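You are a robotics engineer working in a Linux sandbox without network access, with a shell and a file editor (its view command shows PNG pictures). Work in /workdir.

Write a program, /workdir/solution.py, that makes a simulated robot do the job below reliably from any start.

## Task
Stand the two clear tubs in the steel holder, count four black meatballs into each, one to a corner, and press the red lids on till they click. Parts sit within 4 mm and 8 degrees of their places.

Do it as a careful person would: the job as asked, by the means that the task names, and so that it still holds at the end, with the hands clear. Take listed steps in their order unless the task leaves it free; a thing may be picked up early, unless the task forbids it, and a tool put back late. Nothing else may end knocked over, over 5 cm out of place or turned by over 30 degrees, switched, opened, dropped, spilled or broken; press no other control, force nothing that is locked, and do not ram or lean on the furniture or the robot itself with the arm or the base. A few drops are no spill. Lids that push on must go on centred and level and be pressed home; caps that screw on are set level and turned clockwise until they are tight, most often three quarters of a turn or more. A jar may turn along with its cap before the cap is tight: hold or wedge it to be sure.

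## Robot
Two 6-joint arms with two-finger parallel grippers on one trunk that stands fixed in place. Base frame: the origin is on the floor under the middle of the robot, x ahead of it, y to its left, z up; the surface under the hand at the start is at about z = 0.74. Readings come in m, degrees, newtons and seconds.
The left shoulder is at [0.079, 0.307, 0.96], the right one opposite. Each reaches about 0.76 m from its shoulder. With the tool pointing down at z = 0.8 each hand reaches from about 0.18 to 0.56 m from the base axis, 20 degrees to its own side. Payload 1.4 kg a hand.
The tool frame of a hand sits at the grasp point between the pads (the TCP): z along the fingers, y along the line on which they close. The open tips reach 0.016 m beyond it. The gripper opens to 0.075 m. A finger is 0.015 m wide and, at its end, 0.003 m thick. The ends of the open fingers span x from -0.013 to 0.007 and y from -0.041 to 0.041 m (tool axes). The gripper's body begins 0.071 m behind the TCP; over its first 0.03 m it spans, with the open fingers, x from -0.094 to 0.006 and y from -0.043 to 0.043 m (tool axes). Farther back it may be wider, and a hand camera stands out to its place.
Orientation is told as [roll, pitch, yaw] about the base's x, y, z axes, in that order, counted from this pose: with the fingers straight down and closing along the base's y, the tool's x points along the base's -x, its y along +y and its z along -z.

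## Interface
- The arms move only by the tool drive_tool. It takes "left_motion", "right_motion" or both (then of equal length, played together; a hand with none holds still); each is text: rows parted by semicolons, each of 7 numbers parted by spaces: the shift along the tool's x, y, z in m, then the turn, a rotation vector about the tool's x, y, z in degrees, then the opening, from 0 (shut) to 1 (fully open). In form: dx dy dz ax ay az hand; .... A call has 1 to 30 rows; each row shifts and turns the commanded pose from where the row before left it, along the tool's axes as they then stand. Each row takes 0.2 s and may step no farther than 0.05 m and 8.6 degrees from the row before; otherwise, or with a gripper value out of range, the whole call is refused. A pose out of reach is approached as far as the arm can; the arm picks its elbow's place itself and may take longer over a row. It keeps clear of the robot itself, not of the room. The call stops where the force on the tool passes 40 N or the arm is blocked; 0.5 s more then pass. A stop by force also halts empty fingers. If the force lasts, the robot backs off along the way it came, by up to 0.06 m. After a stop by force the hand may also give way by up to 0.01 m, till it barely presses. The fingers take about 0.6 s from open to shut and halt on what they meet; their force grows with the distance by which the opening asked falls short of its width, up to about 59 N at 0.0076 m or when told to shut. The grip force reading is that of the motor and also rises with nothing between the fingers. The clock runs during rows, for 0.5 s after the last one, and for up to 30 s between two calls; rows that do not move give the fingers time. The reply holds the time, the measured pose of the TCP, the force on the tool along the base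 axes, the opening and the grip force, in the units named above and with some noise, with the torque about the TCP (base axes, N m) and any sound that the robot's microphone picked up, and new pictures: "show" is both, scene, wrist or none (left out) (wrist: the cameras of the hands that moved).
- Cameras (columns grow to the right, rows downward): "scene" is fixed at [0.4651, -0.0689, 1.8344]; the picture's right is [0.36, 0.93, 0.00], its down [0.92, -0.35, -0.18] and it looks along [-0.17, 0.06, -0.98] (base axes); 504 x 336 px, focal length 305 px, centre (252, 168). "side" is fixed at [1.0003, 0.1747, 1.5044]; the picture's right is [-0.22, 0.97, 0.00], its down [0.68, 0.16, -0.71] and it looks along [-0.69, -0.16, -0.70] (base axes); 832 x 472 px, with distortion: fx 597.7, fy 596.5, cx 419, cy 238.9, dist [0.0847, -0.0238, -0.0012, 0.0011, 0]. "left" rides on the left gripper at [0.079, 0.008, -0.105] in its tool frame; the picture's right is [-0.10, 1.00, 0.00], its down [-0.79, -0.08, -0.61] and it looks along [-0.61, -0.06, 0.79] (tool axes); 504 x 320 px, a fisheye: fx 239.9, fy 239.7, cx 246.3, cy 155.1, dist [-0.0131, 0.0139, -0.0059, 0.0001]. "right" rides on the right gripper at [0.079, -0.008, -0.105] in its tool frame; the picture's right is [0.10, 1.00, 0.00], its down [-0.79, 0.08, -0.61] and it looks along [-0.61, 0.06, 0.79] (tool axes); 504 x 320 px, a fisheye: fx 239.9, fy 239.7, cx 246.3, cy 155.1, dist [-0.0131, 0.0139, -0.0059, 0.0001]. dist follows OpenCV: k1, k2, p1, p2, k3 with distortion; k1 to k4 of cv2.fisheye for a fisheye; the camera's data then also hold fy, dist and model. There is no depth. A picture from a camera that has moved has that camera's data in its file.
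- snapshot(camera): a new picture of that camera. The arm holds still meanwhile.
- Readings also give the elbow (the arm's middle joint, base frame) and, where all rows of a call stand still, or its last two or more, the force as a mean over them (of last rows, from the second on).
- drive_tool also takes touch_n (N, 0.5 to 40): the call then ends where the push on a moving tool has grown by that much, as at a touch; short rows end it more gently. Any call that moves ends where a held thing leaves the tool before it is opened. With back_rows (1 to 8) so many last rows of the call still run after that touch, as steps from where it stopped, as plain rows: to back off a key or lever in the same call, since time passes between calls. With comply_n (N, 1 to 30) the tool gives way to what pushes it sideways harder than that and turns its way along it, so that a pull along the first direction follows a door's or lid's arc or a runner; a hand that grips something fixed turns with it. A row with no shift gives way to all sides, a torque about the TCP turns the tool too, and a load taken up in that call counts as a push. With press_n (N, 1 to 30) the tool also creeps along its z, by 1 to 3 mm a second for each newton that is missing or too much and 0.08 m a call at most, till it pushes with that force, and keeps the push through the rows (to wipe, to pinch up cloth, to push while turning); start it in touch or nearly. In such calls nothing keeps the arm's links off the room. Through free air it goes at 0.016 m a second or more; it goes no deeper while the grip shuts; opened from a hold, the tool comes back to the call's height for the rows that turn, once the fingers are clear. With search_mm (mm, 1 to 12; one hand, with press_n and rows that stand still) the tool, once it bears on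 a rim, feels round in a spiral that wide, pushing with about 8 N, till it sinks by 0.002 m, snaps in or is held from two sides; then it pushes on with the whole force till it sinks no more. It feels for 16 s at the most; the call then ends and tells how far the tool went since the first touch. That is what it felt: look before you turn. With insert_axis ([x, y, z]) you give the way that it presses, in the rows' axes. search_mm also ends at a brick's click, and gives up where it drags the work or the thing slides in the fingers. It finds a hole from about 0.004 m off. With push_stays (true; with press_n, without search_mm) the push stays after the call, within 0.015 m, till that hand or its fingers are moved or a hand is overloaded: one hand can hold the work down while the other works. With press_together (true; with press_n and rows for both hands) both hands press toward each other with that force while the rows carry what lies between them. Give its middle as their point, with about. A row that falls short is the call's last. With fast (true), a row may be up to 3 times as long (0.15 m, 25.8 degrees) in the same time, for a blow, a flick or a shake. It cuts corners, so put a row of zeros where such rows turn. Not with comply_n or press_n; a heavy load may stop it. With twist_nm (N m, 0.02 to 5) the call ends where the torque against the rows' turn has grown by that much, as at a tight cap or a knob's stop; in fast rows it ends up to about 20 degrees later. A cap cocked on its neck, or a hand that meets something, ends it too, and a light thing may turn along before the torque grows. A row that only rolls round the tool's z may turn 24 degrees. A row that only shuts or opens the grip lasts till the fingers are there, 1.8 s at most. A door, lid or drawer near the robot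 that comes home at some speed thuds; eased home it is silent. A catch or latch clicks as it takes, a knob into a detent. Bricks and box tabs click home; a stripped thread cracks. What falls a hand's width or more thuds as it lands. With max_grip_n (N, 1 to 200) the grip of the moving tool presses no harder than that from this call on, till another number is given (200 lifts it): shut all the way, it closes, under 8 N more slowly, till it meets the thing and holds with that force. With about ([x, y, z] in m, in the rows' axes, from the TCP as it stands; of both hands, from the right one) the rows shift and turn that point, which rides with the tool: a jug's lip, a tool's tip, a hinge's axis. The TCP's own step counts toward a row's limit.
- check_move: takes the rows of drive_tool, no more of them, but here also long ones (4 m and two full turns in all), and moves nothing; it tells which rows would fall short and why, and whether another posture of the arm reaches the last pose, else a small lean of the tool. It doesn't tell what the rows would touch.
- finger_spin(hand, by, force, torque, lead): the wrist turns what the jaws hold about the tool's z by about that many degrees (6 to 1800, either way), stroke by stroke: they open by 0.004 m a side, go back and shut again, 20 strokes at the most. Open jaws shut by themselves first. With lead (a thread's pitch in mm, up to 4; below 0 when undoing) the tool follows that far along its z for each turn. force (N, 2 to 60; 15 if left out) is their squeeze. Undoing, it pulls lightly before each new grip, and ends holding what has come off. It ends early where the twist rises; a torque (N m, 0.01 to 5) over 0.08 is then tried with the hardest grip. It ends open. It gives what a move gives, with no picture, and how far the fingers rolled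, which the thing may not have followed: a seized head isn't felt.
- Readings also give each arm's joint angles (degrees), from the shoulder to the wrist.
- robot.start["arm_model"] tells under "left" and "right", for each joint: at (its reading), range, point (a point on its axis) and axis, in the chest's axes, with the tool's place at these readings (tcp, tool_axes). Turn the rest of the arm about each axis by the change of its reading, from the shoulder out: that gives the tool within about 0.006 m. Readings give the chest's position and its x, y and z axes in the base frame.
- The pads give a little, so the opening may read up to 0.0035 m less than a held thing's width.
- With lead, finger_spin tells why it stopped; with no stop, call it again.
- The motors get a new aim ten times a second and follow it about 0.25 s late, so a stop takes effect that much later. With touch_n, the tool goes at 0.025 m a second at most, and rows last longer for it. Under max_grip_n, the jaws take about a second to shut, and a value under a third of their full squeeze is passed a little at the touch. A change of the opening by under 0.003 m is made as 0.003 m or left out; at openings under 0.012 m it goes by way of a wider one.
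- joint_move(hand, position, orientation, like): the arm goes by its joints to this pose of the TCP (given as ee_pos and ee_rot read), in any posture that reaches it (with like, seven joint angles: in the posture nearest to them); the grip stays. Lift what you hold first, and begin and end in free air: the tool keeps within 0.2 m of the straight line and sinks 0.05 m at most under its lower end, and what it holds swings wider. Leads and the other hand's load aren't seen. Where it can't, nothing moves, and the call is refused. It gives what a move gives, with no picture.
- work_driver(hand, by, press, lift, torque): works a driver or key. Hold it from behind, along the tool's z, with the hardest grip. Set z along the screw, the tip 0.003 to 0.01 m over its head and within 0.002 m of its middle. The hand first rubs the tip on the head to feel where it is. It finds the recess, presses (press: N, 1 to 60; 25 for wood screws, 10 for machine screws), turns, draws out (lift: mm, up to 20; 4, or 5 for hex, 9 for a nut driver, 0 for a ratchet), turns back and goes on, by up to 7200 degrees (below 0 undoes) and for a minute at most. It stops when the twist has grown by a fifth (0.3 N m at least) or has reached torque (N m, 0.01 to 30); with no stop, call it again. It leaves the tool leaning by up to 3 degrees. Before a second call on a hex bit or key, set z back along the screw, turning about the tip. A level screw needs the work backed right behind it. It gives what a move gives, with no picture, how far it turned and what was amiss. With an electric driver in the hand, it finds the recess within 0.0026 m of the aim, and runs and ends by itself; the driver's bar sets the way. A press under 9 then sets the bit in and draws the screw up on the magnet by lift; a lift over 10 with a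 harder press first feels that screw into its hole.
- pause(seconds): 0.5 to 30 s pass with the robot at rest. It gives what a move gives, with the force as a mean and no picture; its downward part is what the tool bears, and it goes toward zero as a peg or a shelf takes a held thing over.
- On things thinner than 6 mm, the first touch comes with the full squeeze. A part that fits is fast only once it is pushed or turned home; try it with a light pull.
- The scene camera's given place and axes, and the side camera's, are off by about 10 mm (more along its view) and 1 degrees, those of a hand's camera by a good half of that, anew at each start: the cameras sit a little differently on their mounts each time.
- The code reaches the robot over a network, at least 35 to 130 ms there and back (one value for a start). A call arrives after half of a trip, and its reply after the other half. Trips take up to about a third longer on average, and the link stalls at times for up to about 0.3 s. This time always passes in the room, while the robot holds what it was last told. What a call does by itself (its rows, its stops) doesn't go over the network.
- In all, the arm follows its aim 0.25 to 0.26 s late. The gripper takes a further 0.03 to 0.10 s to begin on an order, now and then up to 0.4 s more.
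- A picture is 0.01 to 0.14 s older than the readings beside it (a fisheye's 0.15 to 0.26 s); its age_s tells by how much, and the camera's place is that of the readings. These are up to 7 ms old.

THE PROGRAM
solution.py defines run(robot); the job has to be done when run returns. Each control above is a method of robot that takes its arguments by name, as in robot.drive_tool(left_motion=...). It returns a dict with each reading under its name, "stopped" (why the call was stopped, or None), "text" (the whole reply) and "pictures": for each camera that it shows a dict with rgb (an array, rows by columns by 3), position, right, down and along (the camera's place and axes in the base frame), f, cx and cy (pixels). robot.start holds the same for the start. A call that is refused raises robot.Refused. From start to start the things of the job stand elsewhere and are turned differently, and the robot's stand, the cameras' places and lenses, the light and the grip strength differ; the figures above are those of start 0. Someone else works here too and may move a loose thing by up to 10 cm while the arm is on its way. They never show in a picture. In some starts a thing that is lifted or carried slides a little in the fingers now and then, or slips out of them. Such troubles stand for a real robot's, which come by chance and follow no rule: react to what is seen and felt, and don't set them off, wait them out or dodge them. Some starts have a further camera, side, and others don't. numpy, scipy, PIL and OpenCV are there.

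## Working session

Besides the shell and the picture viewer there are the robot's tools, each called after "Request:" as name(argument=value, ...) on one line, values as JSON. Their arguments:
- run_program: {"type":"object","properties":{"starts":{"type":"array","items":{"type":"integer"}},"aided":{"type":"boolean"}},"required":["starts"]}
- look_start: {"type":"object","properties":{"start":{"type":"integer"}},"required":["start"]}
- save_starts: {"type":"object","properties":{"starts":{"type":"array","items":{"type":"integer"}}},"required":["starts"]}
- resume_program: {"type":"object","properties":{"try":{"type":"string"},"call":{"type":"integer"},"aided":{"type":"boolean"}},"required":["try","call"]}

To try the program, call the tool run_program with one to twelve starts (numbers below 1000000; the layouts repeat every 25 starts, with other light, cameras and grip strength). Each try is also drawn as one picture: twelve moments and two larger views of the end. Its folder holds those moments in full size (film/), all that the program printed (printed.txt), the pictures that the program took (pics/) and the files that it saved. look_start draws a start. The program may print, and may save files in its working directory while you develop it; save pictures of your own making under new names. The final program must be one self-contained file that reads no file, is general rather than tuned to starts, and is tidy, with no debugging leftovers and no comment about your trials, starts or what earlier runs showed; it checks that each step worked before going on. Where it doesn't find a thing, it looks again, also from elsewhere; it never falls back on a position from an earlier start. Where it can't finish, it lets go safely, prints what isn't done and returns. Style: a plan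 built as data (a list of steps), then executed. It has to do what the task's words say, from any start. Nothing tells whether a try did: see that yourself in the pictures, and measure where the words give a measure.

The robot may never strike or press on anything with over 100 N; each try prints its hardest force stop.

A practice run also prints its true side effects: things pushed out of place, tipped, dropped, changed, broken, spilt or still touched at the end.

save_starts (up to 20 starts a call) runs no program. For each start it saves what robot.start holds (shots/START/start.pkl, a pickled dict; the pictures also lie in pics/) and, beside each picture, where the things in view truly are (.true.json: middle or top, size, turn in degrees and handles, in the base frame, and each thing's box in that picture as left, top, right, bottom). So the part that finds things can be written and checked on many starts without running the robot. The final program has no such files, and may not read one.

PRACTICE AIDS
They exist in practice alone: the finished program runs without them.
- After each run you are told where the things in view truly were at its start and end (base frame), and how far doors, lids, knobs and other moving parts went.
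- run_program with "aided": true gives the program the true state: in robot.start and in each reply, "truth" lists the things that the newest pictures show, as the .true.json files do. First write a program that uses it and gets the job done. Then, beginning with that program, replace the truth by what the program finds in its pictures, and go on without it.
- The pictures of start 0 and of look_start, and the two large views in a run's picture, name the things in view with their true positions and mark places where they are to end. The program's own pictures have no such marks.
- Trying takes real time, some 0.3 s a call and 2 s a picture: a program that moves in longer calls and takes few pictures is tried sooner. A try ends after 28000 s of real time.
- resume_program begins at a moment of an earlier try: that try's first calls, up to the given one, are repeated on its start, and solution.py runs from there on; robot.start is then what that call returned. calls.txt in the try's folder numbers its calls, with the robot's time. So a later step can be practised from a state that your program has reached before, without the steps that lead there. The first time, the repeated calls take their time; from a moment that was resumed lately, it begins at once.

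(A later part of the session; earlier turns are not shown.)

```bash
cd /workdir; cat src/90_job*
```

```text
# ---------------------------------------------------------------- doing the job

ROUGHLY, NEARLY = tolerance(0.035, 0.035, 15, 15), tolerance(0.015, 0.02, 12, 16)
LOOSELY, CLOSELY = tolerance(0.002, 0.002, 3, 3), tolerance(0.0012, 0.003, 2, 2)
FOR_HOOKING, FOR_DROPPING = tolerance(0.0012, 0.0018, 1.4, 0.9), tolerance(0.0007, 0.0018, 3, 4)
FOR_SPREADING, FOR_ROLLING = tolerance(0.001, 0.002, 4, 7), tolerance(0.0015, 0.002, 4, 7)
AWKWARD = 16                                    # the cost of a grasp beyond which the ball is first rolled nearer
MOST_STROKES, ROLLING_FORCE = 36, 1.0           # for rolling one ball
PRESS_FORCES, HARDEST_PRESS = (12, 22), 29      # on a lid, one after the other till it clicks

# How far a held thing may be from where it is thought to be: level across the fingers, along their closing line
# and upward, then turned about these three axes.
JUST_GRIPPED = np.array([0.002, 0.0005, 0.0005, 0.5 * DEG, 0.5 * DEG, 2 * DEG])
SLID = np.array([0.002, 0.0005, 0.004, 1 * DEG, 5 * DEG, 4 * DEG])


class Setback(Exception):
    """Something did not go as planned; the step is taken up afresh."""


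class Worker:
    """Does the steps of the plan with one arm at a time, the other one parked."""

    def __init__(self, robot):
        self.robot = robot
        self.arms = [Arm(robot, "right"), Arm(robot, "left")]
        self.active, self.bench, self.cameras, self.in_doubt = None, None, {}, False
        self.step, self.searches, self.strokes, self.vain_strokes = None, 0, 0, 0

    # ---- looking

    def fixed_views(self):
        """New pictures of the fixed cameras, with the robot blanked out, in the station frame once that is known."""
        views = []
        for name in ("scene", "side"):
            if name not in self.robot.start["pictures"]:
                continue
            view = View(self.robot.snapshot(camera=name)["pictures"][name])
            view.free = view.free.copy()
            cover(view, view.free, apply(inverse(view.told), list(itertools.product(*zip(*slab(*SHELF)[1:])))), 4)
            for arm in self.arms:
                centres, radii = arm.spheres(arm.links(), arm.opening)
                for centre, radius in zip(apply(inverse(view.told) @ arm.station, centres[0]), radii):
                    cover(view, view.free, centre + square(0, 0, radius + 0.01, radius + 0.01, 0))
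            if name not in self.cameras:
                view.doubt = mount_doubt(view)
                found = self.find_station(view)
                if not found:
                    continue
                self.cameras[name] = inverse(found.pose)
            view.pose, view.doubt = self.cameras[name], spread(0.002, 0.001, 0.2, 0.2)
            views.append(view)
        return views

    def find_station(self, view):
        """The fit of the station to a view in the base frame. The first one founds the station frame."""
        found = find_holder(view, TABLE_HEIGHT + BOARD_THICKNESS, station_edges)
        if found and not self.bench:
            self.bench = Bench(found[0])
            for arm in self.arms:
                arm.station = found[0]
        return found and found[1]

    def register(self, arm, unsure, tries):
        """A view of the hand's camera and the fit of the station to what the load leaves of it."""
        view = arm.view(unsure)
        whole = view.free.copy()
        if arm.held and arm.held.kind != "tub":
            cover(view, view.free, apply(inverse(arm.mount) @ arm.hold, outline_points(arm.held.kind)), 5)
        fit, view.free = self.bench.register(view, tries), whole
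        return view, fit

    def look(self, arm, just_gripped=False, again=True):
        """A view of the hand's camera. It tells where the hand is and how it holds its load."""
        view, fit = self.register(arm, 0.0001, 60)
        if not fit or fit.support < 0.68:
            doubt = arm.error_doubt
            wide_view, wide_fit = self.register(arm, 0.03, 150)
            if wide_fit and wide_fit.support > 0.62 and wide_fit.score > (fit.score if fit else 30) + 10:
                view, fit = wide_view, wide_fit
            else:
                arm.error_doubt = doubt
        if fit:
            arm.learn_place(view, fit)
        elif again:
            arm.send([], 1, show="wrist")
            return self.look(arm, just_gripped, False)
        view.placed = bool(fit)
        if arm.held and arm.held.kind == "ball":
            self.see_held_ball(arm, view, just_gripped)
        elif arm.held and just_gripped:
            self.see_load(arm, view, JUST_GRIPPED, SURE[arm.held.kind] - 0.05)
        elif arm.held and arm.held.kind == "lid":
            self.see_load(arm, view, SLID, 0.8, least=0.003)
        return view

    def see_held_ball(self, arm, view, just_gripped):
        """Finds the ball between the fingers. When just gripped it still lies on the ground, which tells its depth."""
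        centre = (arm.pose @ arm.hold)[:3, 3]
        if just_gripped:
            score, where = best_ball(view, np.r_[centre[:2], arm.held.pose[2, 3]], 0.004, circle_score)
            centre = steadied(view.eye, where[:3, 3], centre) if score > 0.3 else centre
        else:
            centre = slid_ball(view, centre, unit(np.cross(arm.pose[:3, 1], UP)))
        arm.hold[:3, 3] = apply(inverse(arm.pose), centre)

    def see_load(self, arm, view, play, support, least=0.0):
        """Finds the held tub or lid, given this much play; a shift of under least is put down to the picture."""
        kind, up, mask = arm.held.kind, arm.pose[2, :3], view.free.copy()
        if kind == "lid":
            reds = [apply(thing.pose, outline_points(kind)) for thing in self.bench.things() if thing.kind == kind]
            label = apply(self.bench.holder, square(*LABEL, PLATE_TOP))
            for points in [np.linspace(label[:2], label[:1:-1], 5).reshape(-1, 3), *reds]:
                if view.sees(points).any():
                    cover(view, mask, apply(inverse(view.pose), points), 3)
        level = pose(proper([np.cross([0, 1, 0], up), [0, 1, 0], up]), apply(arm.hold, HANDLING[kind].height * UP))
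        to_thing = carry_over(inverse(arm.hold) @ level)
        doubt = to_thing @ np.diag(play ** 2) @ to_thing.T
        fit = fit_edges(view, EDGES[kind], inverse(arm.mount) @ arm.hold, doubt, mask=mask, tries=30)
        if fit.count >= 4 and fit.support > support and np.linalg.norm((arm.mount @ fit.pose - arm.hold)[:3, 3]) >= least:
            arm.hold = arm.mount @ fit.pose

    def viewpoint(self, arm, point, farther=0.0, avoid=(), steep=False):
        """The cost and posture of the best place to see the point from, in another turn than the poses to avoid."""
        goals = hand_poses(point, VIEW_POINT + farther * unit(VIEW_POINT - arm.mount[:3, 3]))
        if steep:
            goals = np.r_[goals, overhead_poses(arm, point)]
        wanted = 0.02 if arm.ready else 0.05
        costs, links = pose_costs(self.bench, arm, goals, arm.opening, arm.held, wanted, load_spheres(arm))
        costs += way_costs(arm.links(), links) + steep * 35 * (1 - unit((goals @ arm.mount)[:, :3, 3] - point)[:, 2])
        for other in avoid:
            costs += 6 * np.maximum(goals[:, :3, 1] @ other[:3, 1] - 0.6, 0) / 0.4
        return costs.min(), links[costs.argmin()]

    def face(self, arm, point, **wishes):
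        """Moves the hand to where its camera sees the point well."""
        cost, links = self.viewpoint(arm, point, **wishes)
        if not cost < 70:
            raise Setback("no place to look from")
        self.travel(arm, links)

    def peer(self, arm, point, **wishes):
        self.face(arm, point, **wishes)
        return self.look(arm)

    def survey(self, thorough=False):
        """Takes stock from the fixed cameras and, if thorough, from a hand's camera all round the board."""
        views = []
        if thorough:
            self.searches += 1
            for x, y in square(*BOARD[:2], 0.11, 0.13, 0)[:, :2]:
                arm = self.arms[int(apply(self.bench.station, [x, y, 0])[1] > 0.03)]
                self.take_turn(arm)
                views.append(self.peer(arm, np.array([x, y, 0]), farther=0.06 + 0.03 * (self.searches % 3)))
        self.take_turn(None)
        fixed = self.fixed_views()
        for view in fixed[:1]:
            self.bench.follow_holder(view)
        self.bench.take_stock(fixed + [view for view in views if view.placed])

    def take_bearings(self):
        """After a mishap: looks anew at the whole bench and into the open pockets."""
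        arm, self.in_doubt = self.active, False
        self.survey()
        if arm and not arm.held:
            self.take_turn(arm)
            for pocket in self.bench.pockets:
                if not pocket.lid:
                    self.inspect(arm, pocket)

    # ---- moving

    def mishap(self, text):
        self.in_doubt = True
        return Setback(text)

    def check(self, arm, stopped):
        """Raises a setback if the load has left the hand or the move was cut short."""
        if arm.held and arm.opening < HANDLING[arm.held.kind].width - 0.006:
            lost, arm.held = arm.held, None
            raise self.mishap(f"the {lost.kind} slipped out")
        if stopped and stopped != FELL_SHORT:
            raise self.mishap(f"the {arm.hand} arm {stopped.split(';')[0]}")

    def expect(self, arm, goal, within):
        if np.abs(arm.miss(goal) / within).max() > 1:
            raise Setback(f"the {arm.hand} hand does not get to its place")

    def travel(self, arm, end, show=True):
        postures = route(self.bench, arm, end) if self.bench else [arm.links(), end]
        self.check(arm, arm.follow(np.concatenate([arm.arc(a, b) for a, b in zip(postures, postures[1:])]), show=show))

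    def travel_to(self, arm, goal):
        links, room = arm.reach(goal)
        if room[0] < -1 * DEG:
            raise Setback("a pose on the way is out of reach")
        self.travel(arm, links[0])
        self.expect(arm, goal, ROUGHLY)

    def glide(self, arm, goal, speed=0.08, **options):
        self.check(arm, arm.glide(goal, speed, **options))

    def trim(self, arm, goal, within, tries=7):
        there = arm.trim(goal, within, tries)
        self.check(arm, arm.stopped)
        return there

    def park(self, arm):
        self.travel(arm, np.r_[PARKED[:5], np.clip(arm.links()[5], -1, 1)], show=False)

    def take_turn(self, arm):
        """Parks the arm at work and, unless arm is None, gets that one ready."""
        if self.active and self.active is not arm:
            self.park(self.active)
        self.active = arm
        if arm and not arm.ready:
            self.calibrate(arm)

    def calibrate(self, arm):
        """Learns how the camera sits on the hand and where the hand truly is, from three sides of the holder."""
        views, poses, mounted = [], [], False
        for farther in (0.13, 0.10, 0.07, 0.13, 0.16, 0.10, 0.13):
            self.face(arm, apply(self.bench.holder, [0, -0.02, 0]), farther=farther, avoid=poses[-2:])
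            mounted = mounted or arm.find_mount()
            view = self.look(arm)
            poses.append(arm.pose)
            views += [view] * view.placed
            if len(views) == 3:
                arm.ready = True
                self.bench.map_pile(views)
                return
        raise Setback(f"the {arm.hand} camera does not find the holder")

    # ---- taking things

    def best_grasp(self, things, arms, target):
        options = [grasp._replace(cost=grasp.cost + 2.0 * (arm is not self.active) + 1.5 * (not arm.ready))
                   for arm in arms if things for grasp in grasps(self.bench, arm, things, target)]
        return min((grasp for grasp in options if grasp.cost < 80), key=lambda grasp: grasp.cost, default=None)

    def choose(self, kind, target):
        """The best grasp of any loose thing of the kind, with its arm ready; searches if none is known."""
        for search in (None, False, True):
            if search is not None:
                self.survey(search)
            while True:
                things = [thing for thing in self.bench.loose if thing.kind == kind]
                grasp = self.best_grasp(things, self.arms, target)
                if kind == "ball" and (not grasp or grasp.cost > AWKWARD) and self.coax(things):
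                    continue
                if not grasp:
                    break
                was_ready = grasp.arm.ready
                self.take_turn(grasp.arm)
                if was_ready:
                    return grasp
        self.bench.vain = []
        raise Setback(f"no {kind} is found within reach")

    def coax(self, balls):
        """Rolls one of these balls, which lie too far off or too near a wall, a little way out; tells whether it did."""
        pairs = [(arm, ball) for arm in self.arms for ball in balls if self.strokes < MOST_STROKES]
        pairs.sort(key=lambda pair: hardship(self.bench, *pair, pair[1].pose[:3, 3]) + 15 * (pair[0] is not self.active))
        for arm, ball in pairs[:len(balls) + 1]:
            way = easier_way(self.bench, arm, ball)
            if way is not None and best_stroke(self.bench, arm, ball, way).cost < 50:
                self.strokes += 1
                self.take_turn(arm)
                self.roll(arm, ball, way)
                self.survey()
                stayed = any(distance(ball.pose, other.pose) < 0.004 for other in self.bench.loose)
                self.vain_strokes = min(self.vain_strokes + 1, 3) if stayed else 0
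                return True
        return False

    def roll(self, arm, ball, way):
        """Draws the shut fingertips lightly over the ball's crown. Little else is in view there, so the ball places the hand."""
        stroke = best_stroke(self.bench, arm, ball, way)
        start = ball.pose @ stroke.start
        if arm.opening > 0.003:
            arm.set_fingers(0, 15)
        self.travel_to(arm, raised(start, 0.035))
        score, seen = apparent_ball(arm.view(), ball.pose[:3, 3])
        if score < SURE["ball"]:
            self.sight(arm, ball, 0.04)
            raise Setback("the ball does not show under the fingertips")
        arm.local = pose(None, ball.pose[:3, 3] - seen)
        self.glide(arm, raised(start, 0.008), 0.05)
        self.trim(arm, raised(start, 0.008), FOR_ROLLING, 4)
        self.expect(arm, raised(start, 0.008), 3 * FOR_ROLLING)
        give = min(ROLLING_FORCE * np.sum(arm.slopes()[2] ** 2 / STIFFNESS), 0.006)
        start = raised(start, -0.003 - give - 0.0015 * self.vain_strokes)
        for goal in (start, raised(start, stroke.length, way)):
            self.glide(arm, goal, 0.02, free=False)
        self.rise(arm, 0.04)

    def sight(self, arm, thing, span):
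        """Looks at the thing and at what lies round it."""
        kinds = {other.kind for other in self.bench.loose} if span > 0.05 else {thing.kind}
        if thing not in self.bench.refresh(self.look(arm), thing, span, kinds):
            self.bench.forget(thing)
< truncated lines 302-308 >
...(arm)
                if arm.held.kind == kind:
                    return arm
                self.put_back(arm)
        grasp, handling = self.choose(kind, target), HANDLING[kind]
        arm, thing = grasp.arm, grasp.thing

        def goal(height=0.0):
            return raised(thing.pose @ grasp.hold, height, thing.pose[:3, 2])

        for _ in range(4):
            if abs(arm.opening - grasp.opening) > 0.003:
                arm.set_fingers(grasp.opening)
            self.travel_to(arm, goal(HOVER))
            self.sight(arm, thing, 0.12)
            grasp = self.best_grasp([thing], [arm], target)
            if not grasp:
                thing.score -= 0.3
                raise Setback(f"the {kind} is out of reach")
            if np.abs(arm.miss(goal(HOVER)) / NEARLY).max() < 1:
                break
        if abs(arm.opening - grasp.opening) > 0.003:
            arm.set_fingers(grasp.opening)
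        self.glide(arm, goal(handling.clear), show=True)
        self.sight(arm, thing, 0.03)
        self.expect(arm, goal(handling.clear), NEARLY)
        self.trim(arm, goal(handling.clear), CLOSELY)
        self.expect(arm, goal(handling.clear), 3 * CLOSELY)
        self.glide(arm, goal(), 0.05)
        if arm.miss(goal())[2] > -0.007:
            self.trim(arm, goal(), LOOSELY, 3)
        if arm.miss(goal())[2] < -min(0.004 + 0.001 * len(arm.shunned), 0.007):
            self.glide(arm, goal(handling.clear))
            raise Setback(f"the fingers do not get down round the {kind}")
        arm.set_fingers(0, handling.force, show="wrist")
        if abs(arm.opening - handling.width) > 0.005:
            arm.set_fingers(grasp.opening)
            self.glide(arm, goal(HOVER))
            self.bench.vain.append((kind, thing.pose))
            raise Setback(f"the fingers missed the {kind}")
        self.bench.loose.remove(thing)
        arm.held, arm.hold = thing, inverse(arm.pose) @ thing.pose
        arm.hold[1, 3] -= apply(arm.hold, handling.height * UP)[1]
        self.look(arm, just_gripped=True)
        self.glide(arm, goal(0.035))
        return arm

    # ---- setting things down

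    def bring(self, arm, goal, within):
        """Brings the load to the tool pose that goal() gives for the present hold, by turns looking and correcting."""
        self.travel_to(arm, raised(goal(), 0.02))
        if not self.look(arm).placed:
            raise self.mishap("the holder is not where it was seen")
        self.glide(arm, goal(), 0.06, show=True)
        for left in range(4, -1, -1):
            self.look(arm)
            near = np.abs(arm.miss(goal()) / within).max() < 2.5
            if self.trim(arm, goal(), within, 6):
                if near:
                    return
            elif left:
                self.rise(arm, 0.008)
                self.glide(arm, goal(), 0.04, show=True)
        self.expect(arm, goal(), 2 * within)

    def pick_pose(self, arm, goals, opening, extra=0.0, wanted=0.008):
        """Which of these tool poses suits best to set the load down from; puts the load back if none will do."""
        costs, links = pose_costs(self.bench, arm, goals, opening, wanted=wanted, rise=0.025)
        costs += extra + way_costs(arm.links(), links)
        if not costs.min() < 120:
            self.put_back(arm)
            raise Setback("the place is out of reach with this grip")
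        return costs.argmin()

    def hook(self, arm, target):
        """Sets the tub or lid in hand on the target, corner first; returns the tool pose as a function of the stage."""
        stages, opening = HOOKING[arm.held.kind], HANDLING[arm.held.kind].openings[0]
        options = list(itertools.product(quarters(target), square(0, 0, 1, 1, 0)))
        first, last = (np.array([hooked(target, *option, stage) for option in options]) @ inverse(arm.hold)
                       for stage in (stages[0], stages[-1]))
        option = options[self.pick_pose(arm, first, opening, pose_costs(self.bench, arm, last, opening)[0])]

        def goal(stage=stages[0]):
            return hooked(target, *option, stage) @ inverse(arm.hold)

        self.bring(arm, goal, FOR_HOOKING)
        arm.clicked = False
        for stage in stages[1:]:
            self.glide(arm, goal(stage), 0.02, free=False, show=stage is stages[-1])
        return goal

    def rise(self, arm, height):
        self.glide(arm, raised(arm.pose, height), 0.06)

    def let_go(self, arm, opening, height=0.03):
        thing, arm.held = arm.held, None
        thing.pose = arm.pose @ arm.hold
        arm.set_fingers(opening)
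        self.rise(arm, height)
        return thing

    def put_back(self, arm, home=None):
        """Sets the load down on a free spot, as near as may be to the point home or to where it was taken from."""
        home = arm.held.pose[:3, 3] if home is None else home
        spots, opening = free_spots(self.bench, arm.held), HANDLING[arm.held.kind].openings[-1]
        goals = spots @ inverse(arm.hold)
        costs, links = pose_costs(self.bench, arm, raised(goals, 0.005), opening, load=load_spheres(arm), rise=0.035)
        costs += way_costs(arm.links(), links) + 25 * np.linalg.norm(spots[:, :3, 3] - home, axis=1)
        if not np.isfinite(costs.min()):
            raise Setback(f"there is no place to put the {arm.held.kind} down")
        spot = spots[costs.argmin()]
        self.travel_to(arm, raised(spot @ inverse(arm.hold), 0.03))
        self.look(arm)
        self.glide(arm, spot @ inverse(arm.hold), 0.04, free=False)
        arm.relax()
        self.bench.loose.append(self.let_go(arm, opening))

    def inspect(self, arm, pocket, corner=None):
        """Looks into a pocket: whether a tub stands there and which corners hold a ball. What is amiss gets more looks."""
        views, poses, seen = [], [], set()
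        for _ in range(3):
            view = self.peer(arm, self.bench.middle(pocket), avoid=poses, steep=bool(pocket.tub))
            poses.append(arm.pose)
            views += [view] * view.placed
            if view.placed and not pocket.tub and len(views) > 1:
                self.bench.see_tub(views, pocket)
            if view.placed and pocket.tub:
                seen |= self.bench.see_balls(view, pocket)
                if seen >= {*pocket.balls, corner} - {None}:
                    return
        if len(views) < 2:
            raise self.mishap("the holder is not where it was seen")
        if set(pocket.balls) - seen:
            pocket.balls = {place: pocket.balls[place] for place in seen}
            pocket.tub = pocket.tub if seen else None
            raise self.mishap("a ball has gone from its corner")

    def measure(self, pocket):
        """Looks into a tub from as straight above as either hand can."""
        costs = [self.viewpoint(arm, self.bench.middle(pocket), steep=True)[0] + 2 * (arm is not self.active) for arm in self.arms]
        self.take_turn(self.arms[np.argmin(costs)])
        self.inspect(self.active, pocket)
        pocket.measured = True

    def seat(self, pocket):
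        seat = self.bench.seat(pocket)
        arm = self.fetch("tub", seat)
        self.hook(arm, seat)
        self.look(arm)
        if (arm.pose @ arm.hold)[2, 3] > seat[2, 3] + 0.005:
            self.rise(arm, 0.02)
            self.put_back(arm)
            raise Setback("the tub caught on the holder")
        arm.relax()
        self.let_go(arm, FULL_OPENING)
        self.inspect(arm, pocket)
        if not pocket.tub:
            raise self.mishap("the tub does not stand in the holder")

    def fill(self, pocket, corner):
        """Drops a ball into the corner. One that could only be taken with a far leaning hand is first laid down nearer."""
        target = pose(None, pocket.cell(corner))
        arm = self.fetch("ball", target)
        if lean_of(arm.pose) > STEEP_LEAN:
            self.put_back(arm, arm.shoulder() + 0.42 * unit(target[:3, 3] - arm.shoulder()))
            arm = self.fetch("ball", target)
        opening = arm.opening + 0.008

        def goals():
            return drop_poses(arm, pocket.cell(0.98 * np.array(corner)), pocket.rim()[2, 3], opening, arm.hold[:3, 3])

        tipped = np.arccos(np.clip((goals() @ arm.hold)[:, 2, 2], -1, 1))
        best = self.pick_pose(arm, goals(), opening, tipping_cost(tipped), 0.004)
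        self.bring(arm, lambda: goals()[best], FOR_DROPPING)
        self.let_go(arm, opening, 0.015)
        self.inspect(arm, pocket, corner)
        if corner not in pocket.balls:
            raise self.mishap("the ball does not lie in its corner")

    def spread(self, pocket):
        """Moves a ball that lies too far in out to its corner: the shut fingertips dip into the tub's middle and open."""
        if not pocket.measured:
            self.measure(pocket)
        if not pocket.astray():
            return
        corner = pocket.astray()[0]
        goals = spread_poses(pocket, corner)
        costs = np.array([pose_costs(self.bench, arm, goals, 0, wanted=0.0035, rise=0.025)[0] + 4 * (arm is not self.active)
                          for arm in self.arms])
        if not costs.min() < 60:
            raise Setback("there is no room for the fingertips")
        which, best = np.unravel_index(costs.argmin(), costs.shape)
        arm = self.arms[which]
        self.take_turn(arm)
        arm.set_fingers(0, 15)
        self.bring(arm, lambda: goals[best], FOR_SPREADING)
        outward = max(pocket.offset(corner).mean() - 0.0006, -0.001) + 0.0004 * min(pocket.pushes[corner], 4)
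        widest = spread_opening(arm, arm.pose, pocket.cell(corner + outward * np.sign(corner)))
        for opening in (*np.arange(widest, 0.0033, -0.0033)[2::-1], 0):
            arm.set_fingers(opening, 15)
        pocket.pushes[corner] += 1
        pocket.measured = False
        self.rise(arm, 0.03)
        self.measure(pocket)
        if pocket.astray():
            raise Setback("a ball lies off its place")

    def recheck(self, pocket):
        self.measure(pocket)
        pocket.checked = True

    def close(self, pocket):
        arm = self.fetch("lid", pocket.rim())
        goal, stopped = self.hook(arm, pocket.rim()), None
        for force in PRESS_FORCES:
            if not arm.clicked and not stopped:
                stopped = arm.push(goal((-0.002, 0, -0.005)), -force * UP)
        if not arm.clicked:
            arm.press(HARDEST_PRESS)
        arm.relax()
        self.check(arm, None)
        if not arm.clicked:
            self.rise(arm, 0.025)
            if len(arm.shunned) % 2:
                self.put_back(arm)
                pocket.checked = False
            raise Setback("the lid did not click")
        pocket.lid = arm.held
        self.let_go(arm, HANDLING["lid"].openings[0])

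    # ---- the plan

    def find_bench(self):
        """Parks both arms and finds the station with the fixed cameras or, failing that, from high up with a hand's."""
        for arm in self.arms:
            arm.sync()
            self.park(arm)
        self.fixed_views()
        for (arm, side), (x, y) in itertools.product(zip(self.arms, (-1, 1)), ((0.34, 0.2), (0.42, 0.1), (0.34, 0.05))):
            if not self.bench:
                if self.active not in (None, arm):
                    self.park(self.active)
                self.active = arm
                self.travel_to(arm, pose(turn([0, -15 * DEG, 0]) @ TOOL_DOWN, (x, side * y, 0.98)))
                self.find_station(arm.view())
        if not self.bench:
            raise Setback("the holder is not found")
        self.survey()

    def is_done(self, step):
        if not self.bench or step.pocket is None:
            return bool(self.bench)
        pocket = self.bench.pockets[step.pocket]
        return {"seat": pocket.tub, "fill": step.corner in pocket.balls, "recheck": pocket.checked, "close": pocket.lid,
                "spread": (pocket.measured or pocket.lid) and not pocket.astray()}[step.action]

    def is_due(self, step):
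        """Whether the step is not done though what it builds on is."""
        if not self.bench or step.pocket is None:
            return not self.bench and step.pocket is None
        pocket = self.bench.pockets[step.pocket]
        ready = step.action == "seat" or pocket.tub and not pocket.lid and step.balls in (None, len(pocket.balls))
        return ready and not self.is_done(step)

    def attempt(self, step):
        if step is not self.step:
            self.step, self.strokes = step, 0
            for arm in self.arms:
                arm.shunned = []
        try:
            if self.in_doubt and self.bench:
                self.take_bearings()
            if self.is_due(step):
                arguments = [] if step.pocket is None else [self.bench.pockets[step.pocket]]
                getattr(self, step.action)(*arguments, *[step.corner] * bool(step.corner))
        except (Setback, self.robot.Refused) as setback:
            print(f"{step.text}: {setback}")
            if self.active:
                self.active.shunned.append(self.active.links())

    def withdraw(self):
        """Puts down whatever is still held and takes the hands clear."""
        for _ in range(3):
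            try:
                for arm in self.arms:
                    if arm.held:
                        self.take_turn(arm)
                        self.put_back(arm)
                return self.take_turn(None)
            except (Setback, self.robot.Refused) as setback:
                print(f"withdraw: {setback}")


# A step: what it is called, the worker's method, how often it is tried, its pocket, the corner that it fills
# and how many balls the tub must hold by then.
Step = namedtuple("Step", "text action attempts pocket corner balls", defaults=(None, None, None))


def filling(k):
    """The steps that fill tub k, diagonal by diagonal."""
    steps = []
    for n, corner in enumerate(CORNERS, 1):
        steps += [Step(f"put ball {n} into tub {k + 1}", "fill", 18, k, corner)]
        steps += [Step(f"see that {n} balls sit in the corners of tub {k + 1}", "spread", 9, k, balls=n)] * (n % 2 == 0)
    return steps


def closing(k):
    return [Step(f"count the balls in tub {k + 1} once more", "recheck", 8, k, balls=len(CORNERS)),
            Step(f"press the lid onto tub {k + 1}", "close", 10, k, balls=len(CORNERS))]


PLAN = [Step("find the things", "find_bench", 5),
        *(Step(f"stand tub {k + 1} in the holder", "seat", 10, k) for k in (0, 1)),
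        *filling(0), *filling(1), *closing(0), *closing(1)]


def execute(worker, plan):
    """Always takes up the first step that is due, so that what has come undone is done again."""
    left = {step: step.attempts for step in plan}
    while step := next((step for step in plan if left[step] and worker.is_due(step)), None):
        left[step] -= 1
        worker.attempt(step)
    worker.withdraw()
    for step in plan:
        if not worker.is_done(step):
            print("not done:", step.text)


def run(robot):
    execute(Worker(robot), PLAN)
```

```bash
cd /workdir; sed -n 295,312p src/90_job.py; cat src/70_bench.py
```

```text
        self.rise(arm, 0.04)

    def sight(self, arm, thing, span):
        """Looks at the thing and at what lies round it."""
        kinds = {other.kind for other in self.bench.loose} if span > 0.05 else {thing.kind}
        if thing not in self.bench.refresh(self.look(arm), thing, span, kinds):
            self.bench.forget(thing)
            raise Setback(f"the {thing.kind} is not where it was seen")

    def fetch(self, kind, target):
        """Has a thing of the kind in hand, gripped so that it can be set on the target; returns the arm."""
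        for arm in self.arms:
            if arm.held:
                self.take_turn(arm)
                if arm.held.kind == kind:
                    return arm
                self.put_back(arm)
        grasp, handling = self.choose(kind, target), HANDLING[kind]
# ---------------------------------------------------------------- what is known of the things

COUNTS = {"tub": 2, "lid": 2, "ball": 8}
HALF_SIZES = {"tub": TUB_HALF, "lid": LID_HALF, "ball": BALL_RADIUS}
SURE = {"tub": 0.5, "lid": 0.6, "ball": 0.5}    # the support of an edge fit that shows a thing is there
VOXEL, PILE_HEIGHT = 0.008, 0.15
WORK_REGION = (*BOARD[:2], WORK_RANGE)


def outline_points(kind):
    """Points in a thing's own frame whose hull encloses it."""
    half = HALF_SIZES[kind]
    if kind == "ball":
        return half * unit(np.array(list(itertools.product((-1, 0, 1), repeat=3)))) * 1.1
    top = square(0, 0, half, half, TUB_HEIGHT) if kind == "tub" else square(0, 0, KNOB_RADIUS, KNOB_RADIUS, LID_HEIGHT)
    return np.r_[square(0, 0, half, half, 0), square(0, 0, half, half, LID_PLATE), top]


class Thing:
    """A tub, lid or ball: its pose in the station frame and how surely it has been seen (over 1: from close by)."""

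    def __init__(self, kind, where, score):
        self.kind, self.pose, self.score = kind, where, score

    def boxes(self):
        half = HALF_SIZES[self.kind]
        if self.kind == "tub":
            return fence((0, 0, half, half), TUB_WALL, TUB_HEIGHT, self.pose)
        if self.kind == "lid":
            return [slab((0, 0, size, size), 0, top, self.pose) for size, top in ((half, LID_PLATE), (KNOB_RADIUS, LID_HEIGHT))]
        return [slab((0, 0, 0.8 * half, 0.8 * half), -0.8 * half, 0.8 * half, self.pose)]


class Pocket:
    """One of the holder's two places and what has been put there."""

    def __init__(self, place):
        self.place = flat(*place, PLATE_TOP)
        self.tub, self.lid, self.balls = None, None, {}
        self.measured = False                   # whether the balls were last seen from about straight above
        self.checked = False                    # whether they have been counted just before the lid goes on
        self.pushes = dict.fromkeys(CORNERS, 0)

    def cell(self, corner):
        return apply(self.tub.pose, [*corner, TUB_WALL + BALL_REST])

    def rim(self):
        return self.tub.pose @ flat(0, 0, TUB_HEIGHT)

    def offset(self, corner):
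        """How far out from its place the corner's ball lies, toward each of its two walls."""
        return (apply(inverse(self.tub.pose), self.balls[corner].pose[:3, 3])[:2] - corner) * np.sign(corner)

    def astray(self):
        """The corners whose ball lies too far in, the worst first. Outward, the walls keep it near enough."""
        gaps = {corner: np.linalg.norm(self.offset(corner)) for corner in self.balls}
        return [corner for corner in sorted(gaps, key=gaps.get, reverse=True)
                if gaps[corner] > max(0.0026, np.linalg.norm(np.maximum(self.offset(corner), 0)) + 0.0005)]


class Bench:
    """The things on the table, in the station frame, and the room that they leave."""

    def __init__(self, station):
        self.station, self.holder = station, np.eye(4)
        self.pockets = [Pocket(place) for place in POCKETS]
        self.loose, self.vain = [], []
        self.pile_points = field((*BOARD[:2], 0.5), VOXEL, z=-BOARD_THICKNESS)[:, :, None] + np.outer(
            np.arange(0.5, 2 * PILE_HEIGHT / VOXEL), VOXEL * UP)
        self.pile_seen, self.pile_carved = np.zeros((2, *self.pile_points.shape[:3]), bool)
        self.pile_gaps = np.ones(self.pile_seen.shape)

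    def things(self, without=None):
        placed = [thing for pocket in self.pockets for thing in (pocket.tub, pocket.lid, *pocket.balls.values()) if thing]
        return [thing for thing in self.loose + placed if thing is not without]

    def seat(self, pocket):
        return self.holder @ pocket.place

    def middle(self, pocket):
        return apply(self.seat(pocket), TUB_HEIGHT / 2 * UP)

    def is_placed(self, where):
        return any(pocket.tub and distance(pocket.tub.pose, where) < 0.04 for pocket in self.pockets)

    # ---- room

    def gaps(self, centres, radii, without=None):
        """For each set of spheres: its gap to each hard thing, and its gap to the pile of cloth."""
        things = self.things(without)
        boxes = [slab(BOARD, -0.1, 0), slab((0, 0, 2, 2), -0.1, -BOARD_THICKNESS), slab(*SHELF, inverse(self.station)),
                 *fence(TRAY, TRAY_WALL, TRAY_RIM), *holder_boxes(self.holder)]
        gaps = [np.linalg.norm(centres - thing.pose[:3, 3], axis=-1) - BALL_RADIUS for thing in things if thing.kind == "ball"]
        for frame, low, high in boxes + [box for thing in things if thing.kind != "ball" for box in thing.boxes()]:
            over = np.abs(apply(inverse(frame), centres) - (low + high) / 2) - (high - low) / 2
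            gaps.append(np.linalg.norm(np.maximum(over, 0), axis=-1) + np.minimum(over.max(-1), 0))
        cells = np.moveaxis(centres - self.pile_points[0, 0, 0], -1, 0) / VOXEL
        soft = ndimage.map_coordinates(self.pile_gaps, cells, order=1, mode="nearest")
        return (np.array(gaps) - radii).min(-1).T, (soft - radii).min(-1)

    def map_pile(self, views):
        """Bounds the pile of cloth: it can only be where no view shows anything else, and its sides slope."""
        for view in views:
            coloured = red_mask(view, 0.2) | (view.tint > 0.16) & (view.value > 50)
            coloured = ndimage.binary_fill_holes(cv2.morphologyEx(coloured.astype(np.uint8), cv2.MORPH_CLOSE, np.ones((7, 7))))
            pixels = view.project(self.pile_points)
            seen = view.sample(view.free, pixels) > 0.99
            inside = view.sample(coloured.astype(np.float32), pixels) > 0.01
            self.pile_seen |= seen & inside
            self.pile_carved |= seen & ~inside
        solid = np.cumprod(~self.pile_carved[..., 1:], axis=2).astype(bool)
        foot = solid[..., 0] & self.pile_seen[..., 1] & (outside(BOARD, self.pile_points[:, :, 0]) > -0.02)
        for lid in self.things():
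            if lid.kind == "lid" and lid.score > 0.8:
                foot &= np.linalg.norm(self.pile_points[:, :, 0, :2] - lid.pose[:2, 3], axis=-1) > 0.055
        patches = ndimage.label(foot)[0]
        foot &= np.bincount(patches.ravel())[patches] * VOXEL ** 2 > 0.002
        foot = ndimage.binary_dilation(foot, iterations=20, mask=solid[..., 0] & ~self.pile_seen[..., 1])
        slope = 0.025 + 1.6 * VOXEL * ndimage.distance_transform_edt(foot)
        heights = np.minimum(np.minimum((solid.sum(2) + 1) * VOXEL, slope), PILE_HEIGHT) * foot
        inside = self.pile_points[..., 2] + BOARD_THICKNESS < heights[..., None]
        if inside.any():
            self.pile_gaps = VOXEL * np.where(inside, 0.5 - ndimage.distance_transform_edt(inside),
                                              ndimage.distance_transform_edt(~inside) - 0.5)

    # ---- seeing

    def blinds(self, frame, kinds=("lid", "ball"), without=None):
        """The boxes of the holder and of things of these kinds, which hide what lies behind them, as seen from a frame."""
        boxes = holder_boxes(self.holder) + [box for thing in self.things(without) if thing.kind in kinds for box in thing.boxes()]
        return [(inverse(frame) @ at, low, high) for at, low, high in boxes]

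    def register(self, view, tries):
        """A fit of the station's edges to a view, or None where too little of it shows."""
        guesses = [(inverse(view.pose), view.doubt)]
        if np.trace(view.doubt[3:, 3:]) > (2.2 * DEG) ** 2:
            back, seen = carry_over(self.holder), inverse(view.pose) @ self.holder
            pins = [pin_to_label(view, seen, doubt_at(view, self.holder), pair)
                    for ends in label_ends(view, PLATE_TOP) for pair in (ends, ends[::-1])]
            guesses += [(seen @ inverse(self.holder), back @ doubt @ back.T) for seen, doubt, surprise in pins if surprise < 30]
        fits = [fit_edges(view, lambda eye: station_edges(eye, self.holder), *guess, self.blinds(np.eye(4)), tries=tries)
                for guess in guesses]
        return max((fit for fit in fits if fit.count >= 15 and fit.support > 0.55), key=lambda fit: fit.score, default=None)

    def fit(self, view, kind, guess, doubt):
        """Fits a thing's edges near a guessed pose; the result's pose is in the station frame."""
        fit = fit_edges(view, EDGES[kind], inverse(view.pose) @ guess, doubt, self.blinds(guess, ()), tries=30)
        return fit._replace(pose=view.pose @ fit.pose)

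    def fit_loose(self, view, kind, where):
        """The support and pose of the best fit of a tub or lid that lies at about this place in any of the ways it can."""
        ways = resting(where, HALF_SIZES[kind], self.holder)
        ways += [way for pocket in self.pockets for way in askew(self.seat(pocket))
                 if kind == "tub" and distance(way[0], where) < 0.008]
        fits = [self.fit(view, kind, guess, doubt + doubt_at(view, guess)) for guess, doubt in ways]
        fit = max(fits, key=lambda fit: fit.support * min(fit.count, 8))
        return fit.support * (fit.count >= 4), fit.pose

    def candidates(self, view, kind, region):
        """(score, pose) of what may be a loose thing of the kind in a close view, the likeliest first."""
        found, known = find(kind, [view], region, self.holder), [thing.pose for thing in self.loose if thing.kind == kind]
        if kind == "ball":
            found += [(2.0, at) for at in known if np.linalg.norm(at[:2, 3] - region[:2]) < region[2] and view.sees(at[:3, 3])]
            found = thin_out([trace_ball(view, at[:3, 3], self.holder) for _, at in thin_out(found, 0.012)[:24]], 1.6 * BALL_RADIUS)
        found.sort(key=lambda pair: -pair[0] - 0.25 * any(distance(at, pair[1]) < 0.6 * HALF_SIZES[kind] for at in known))
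        return [pair for pair in found if not self.is_placed(pair[1])][:2 * COUNTS[kind]]

    def take_stock(self, views, kinds=COUNTS):
        """Lists anew the loose things that the views show from afar."""
        for kind in kinds:
            found = [(score - 0.25 * sum(k == kind and distance(where, at) < 0.02 for k, at in self.vain), where)
                     for score, where in find(kind, views, WORK_REGION, self.holder) if not self.is_placed(where)]
            wanted = COUNTS[kind] - sum({"tub": bool(p.tub), "lid": bool(p.lid), "ball": len(p.balls)}[kind] for p in self.pockets)
            found = thin_out([pair for pair in found if pair[0] > 0.2], 1.5 * HALF_SIZES[kind])[:wanted]
            self.loose = [thing for thing in self.loose if thing.kind != kind] + [Thing(kind, at, score) for score, at in found]
        self.map_pile(views)

    def refresh(self, view, target, span, kinds):
        """Brings the loose things round a target up to date from a close view; returns those that it shows."""
        middle, shown = target.pose[:3, 3], []
        for kind in kinds:
            half, known = HALF_SIZES[kind], [thing for thing in self.loose if thing.kind == kind]
            for score, where in self.candidates(view, kind, (*middle[:2], span)):
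                ray = unit(where[:3, 3] - view.eye)
                gaps = [np.linalg.norm(np.cross(thing.pose[:3, 3] - view.eye, ray)) for thing in known]
                thing = known[np.argmin(gaps)] if min(gaps, default=1) < 1.2 * half else Thing(kind, where, 0)
                if thing in shown:
                    continue
                support, where = (score, where) if kind == "ball" else self.fit_loose(view, kind, where)
                if support > SURE[kind] and score + support > (1.0 if thing in known else 1.25):
                    if thing is target or -ray[2] > 0.62:
                        if kind == "ball":
                            where = pose(None, steadied(view.eye, where[:3, 3], thing.pose[:3, 3]))
                        else:
                            where = nearest_quarter(where, thing.pose)
                        thing.pose, thing.score = where, 1 + support
                        if thing not in known:
                            known.append(thing)
                            self.loose.append(thing)
                    shown.append(thing)
        for thing in list(self.loose):
            points = apply(thing.pose, outline_points(thing.kind))
            if (thing.kind in kinds and thing not in shown and distance(thing.pose, target.pose) < 0.8 * span
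                    and view.sees(points).all() and not hidden(points[-1], view.eye, self.blinds(np.eye(4), without=thing))):
                thing.score -= 0.4
                if thing.score < 0.3:
                    self.loose.remove(thing)
        return shown

    def forget(self, thing):
        """Notes that a thing wasn't to be had where it seemed to lie."""
        self.vain.append((thing.kind, thing.pose))
        self.loose = [other for other in self.loose if other is not thing]

    def see_tub(self, views, pocket):
        """Takes from close views whether a tub stands in the pocket. One that hangs askew in it counts as loose."""
        seat = self.seat(pocket)
        ways = [(seat, spread(0.0012, 0.0005, 0.5, 1.0)), *askew(seat)]
        supports = np.array([np.mean([self.fit(view, "tub", *way).support for view in views]) for way in ways])
        best = (supports - 0.04 * (np.arange(len(ways)) > 0)).argmax()
        if supports[best] > SURE["tub"] - 0.07:
            self.loose = [thing for thing in self.loose if distance(thing.pose, seat) > 0.03]
            if best:
                self.loose.append(Thing("tub", ways[best][0], 1.5))
            else:
                pocket.tub = Thing("tub", seat, 2.0)

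    def see_balls(self, view, pocket):
        """Takes from a close view where just a seated tub and its balls are; returns the corners that show a ball."""
        seen = set()
        for corner in CORNERS:
            score, where = best_ball(view, pocket.cell(0.92 * np.array(corner)), 0.007, near_ball)
            if score > SURE["ball"] - 0.1 * (corner in pocket.balls):
                pocket.balls[corner] = Thing("ball", where, 1 + score)
                seen.add(corner)
        seat, centres = self.seat(pocket), [ball.pose[:3, 3] for ball in pocket.balls.values()]
        pocket.tub.pose = seat @ pose(None, tub_shift(view, seat, centres, holder_boxes(self.holder)))
        pocket.measured = unit(view.eye - seat[:3, 3])[2] > np.cos(22 * DEG)
        return seen

    def follow_holder(self, view):
        """Finds the holder anew and, if it has been shifted, moves what stands in it along."""
        found = find_holder(view, 0.0, holder_edges)
        if found and np.abs(apply(found[0], square(*PLATE, 0)) - apply(self.holder, square(*PLATE, 0))).max() > 0.005:
            for thing in set(self.things()) - set(self.loose):
                thing.pose = found[0] @ inverse(self.holder) @ thing.pose
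            self.holder = found[0]
```

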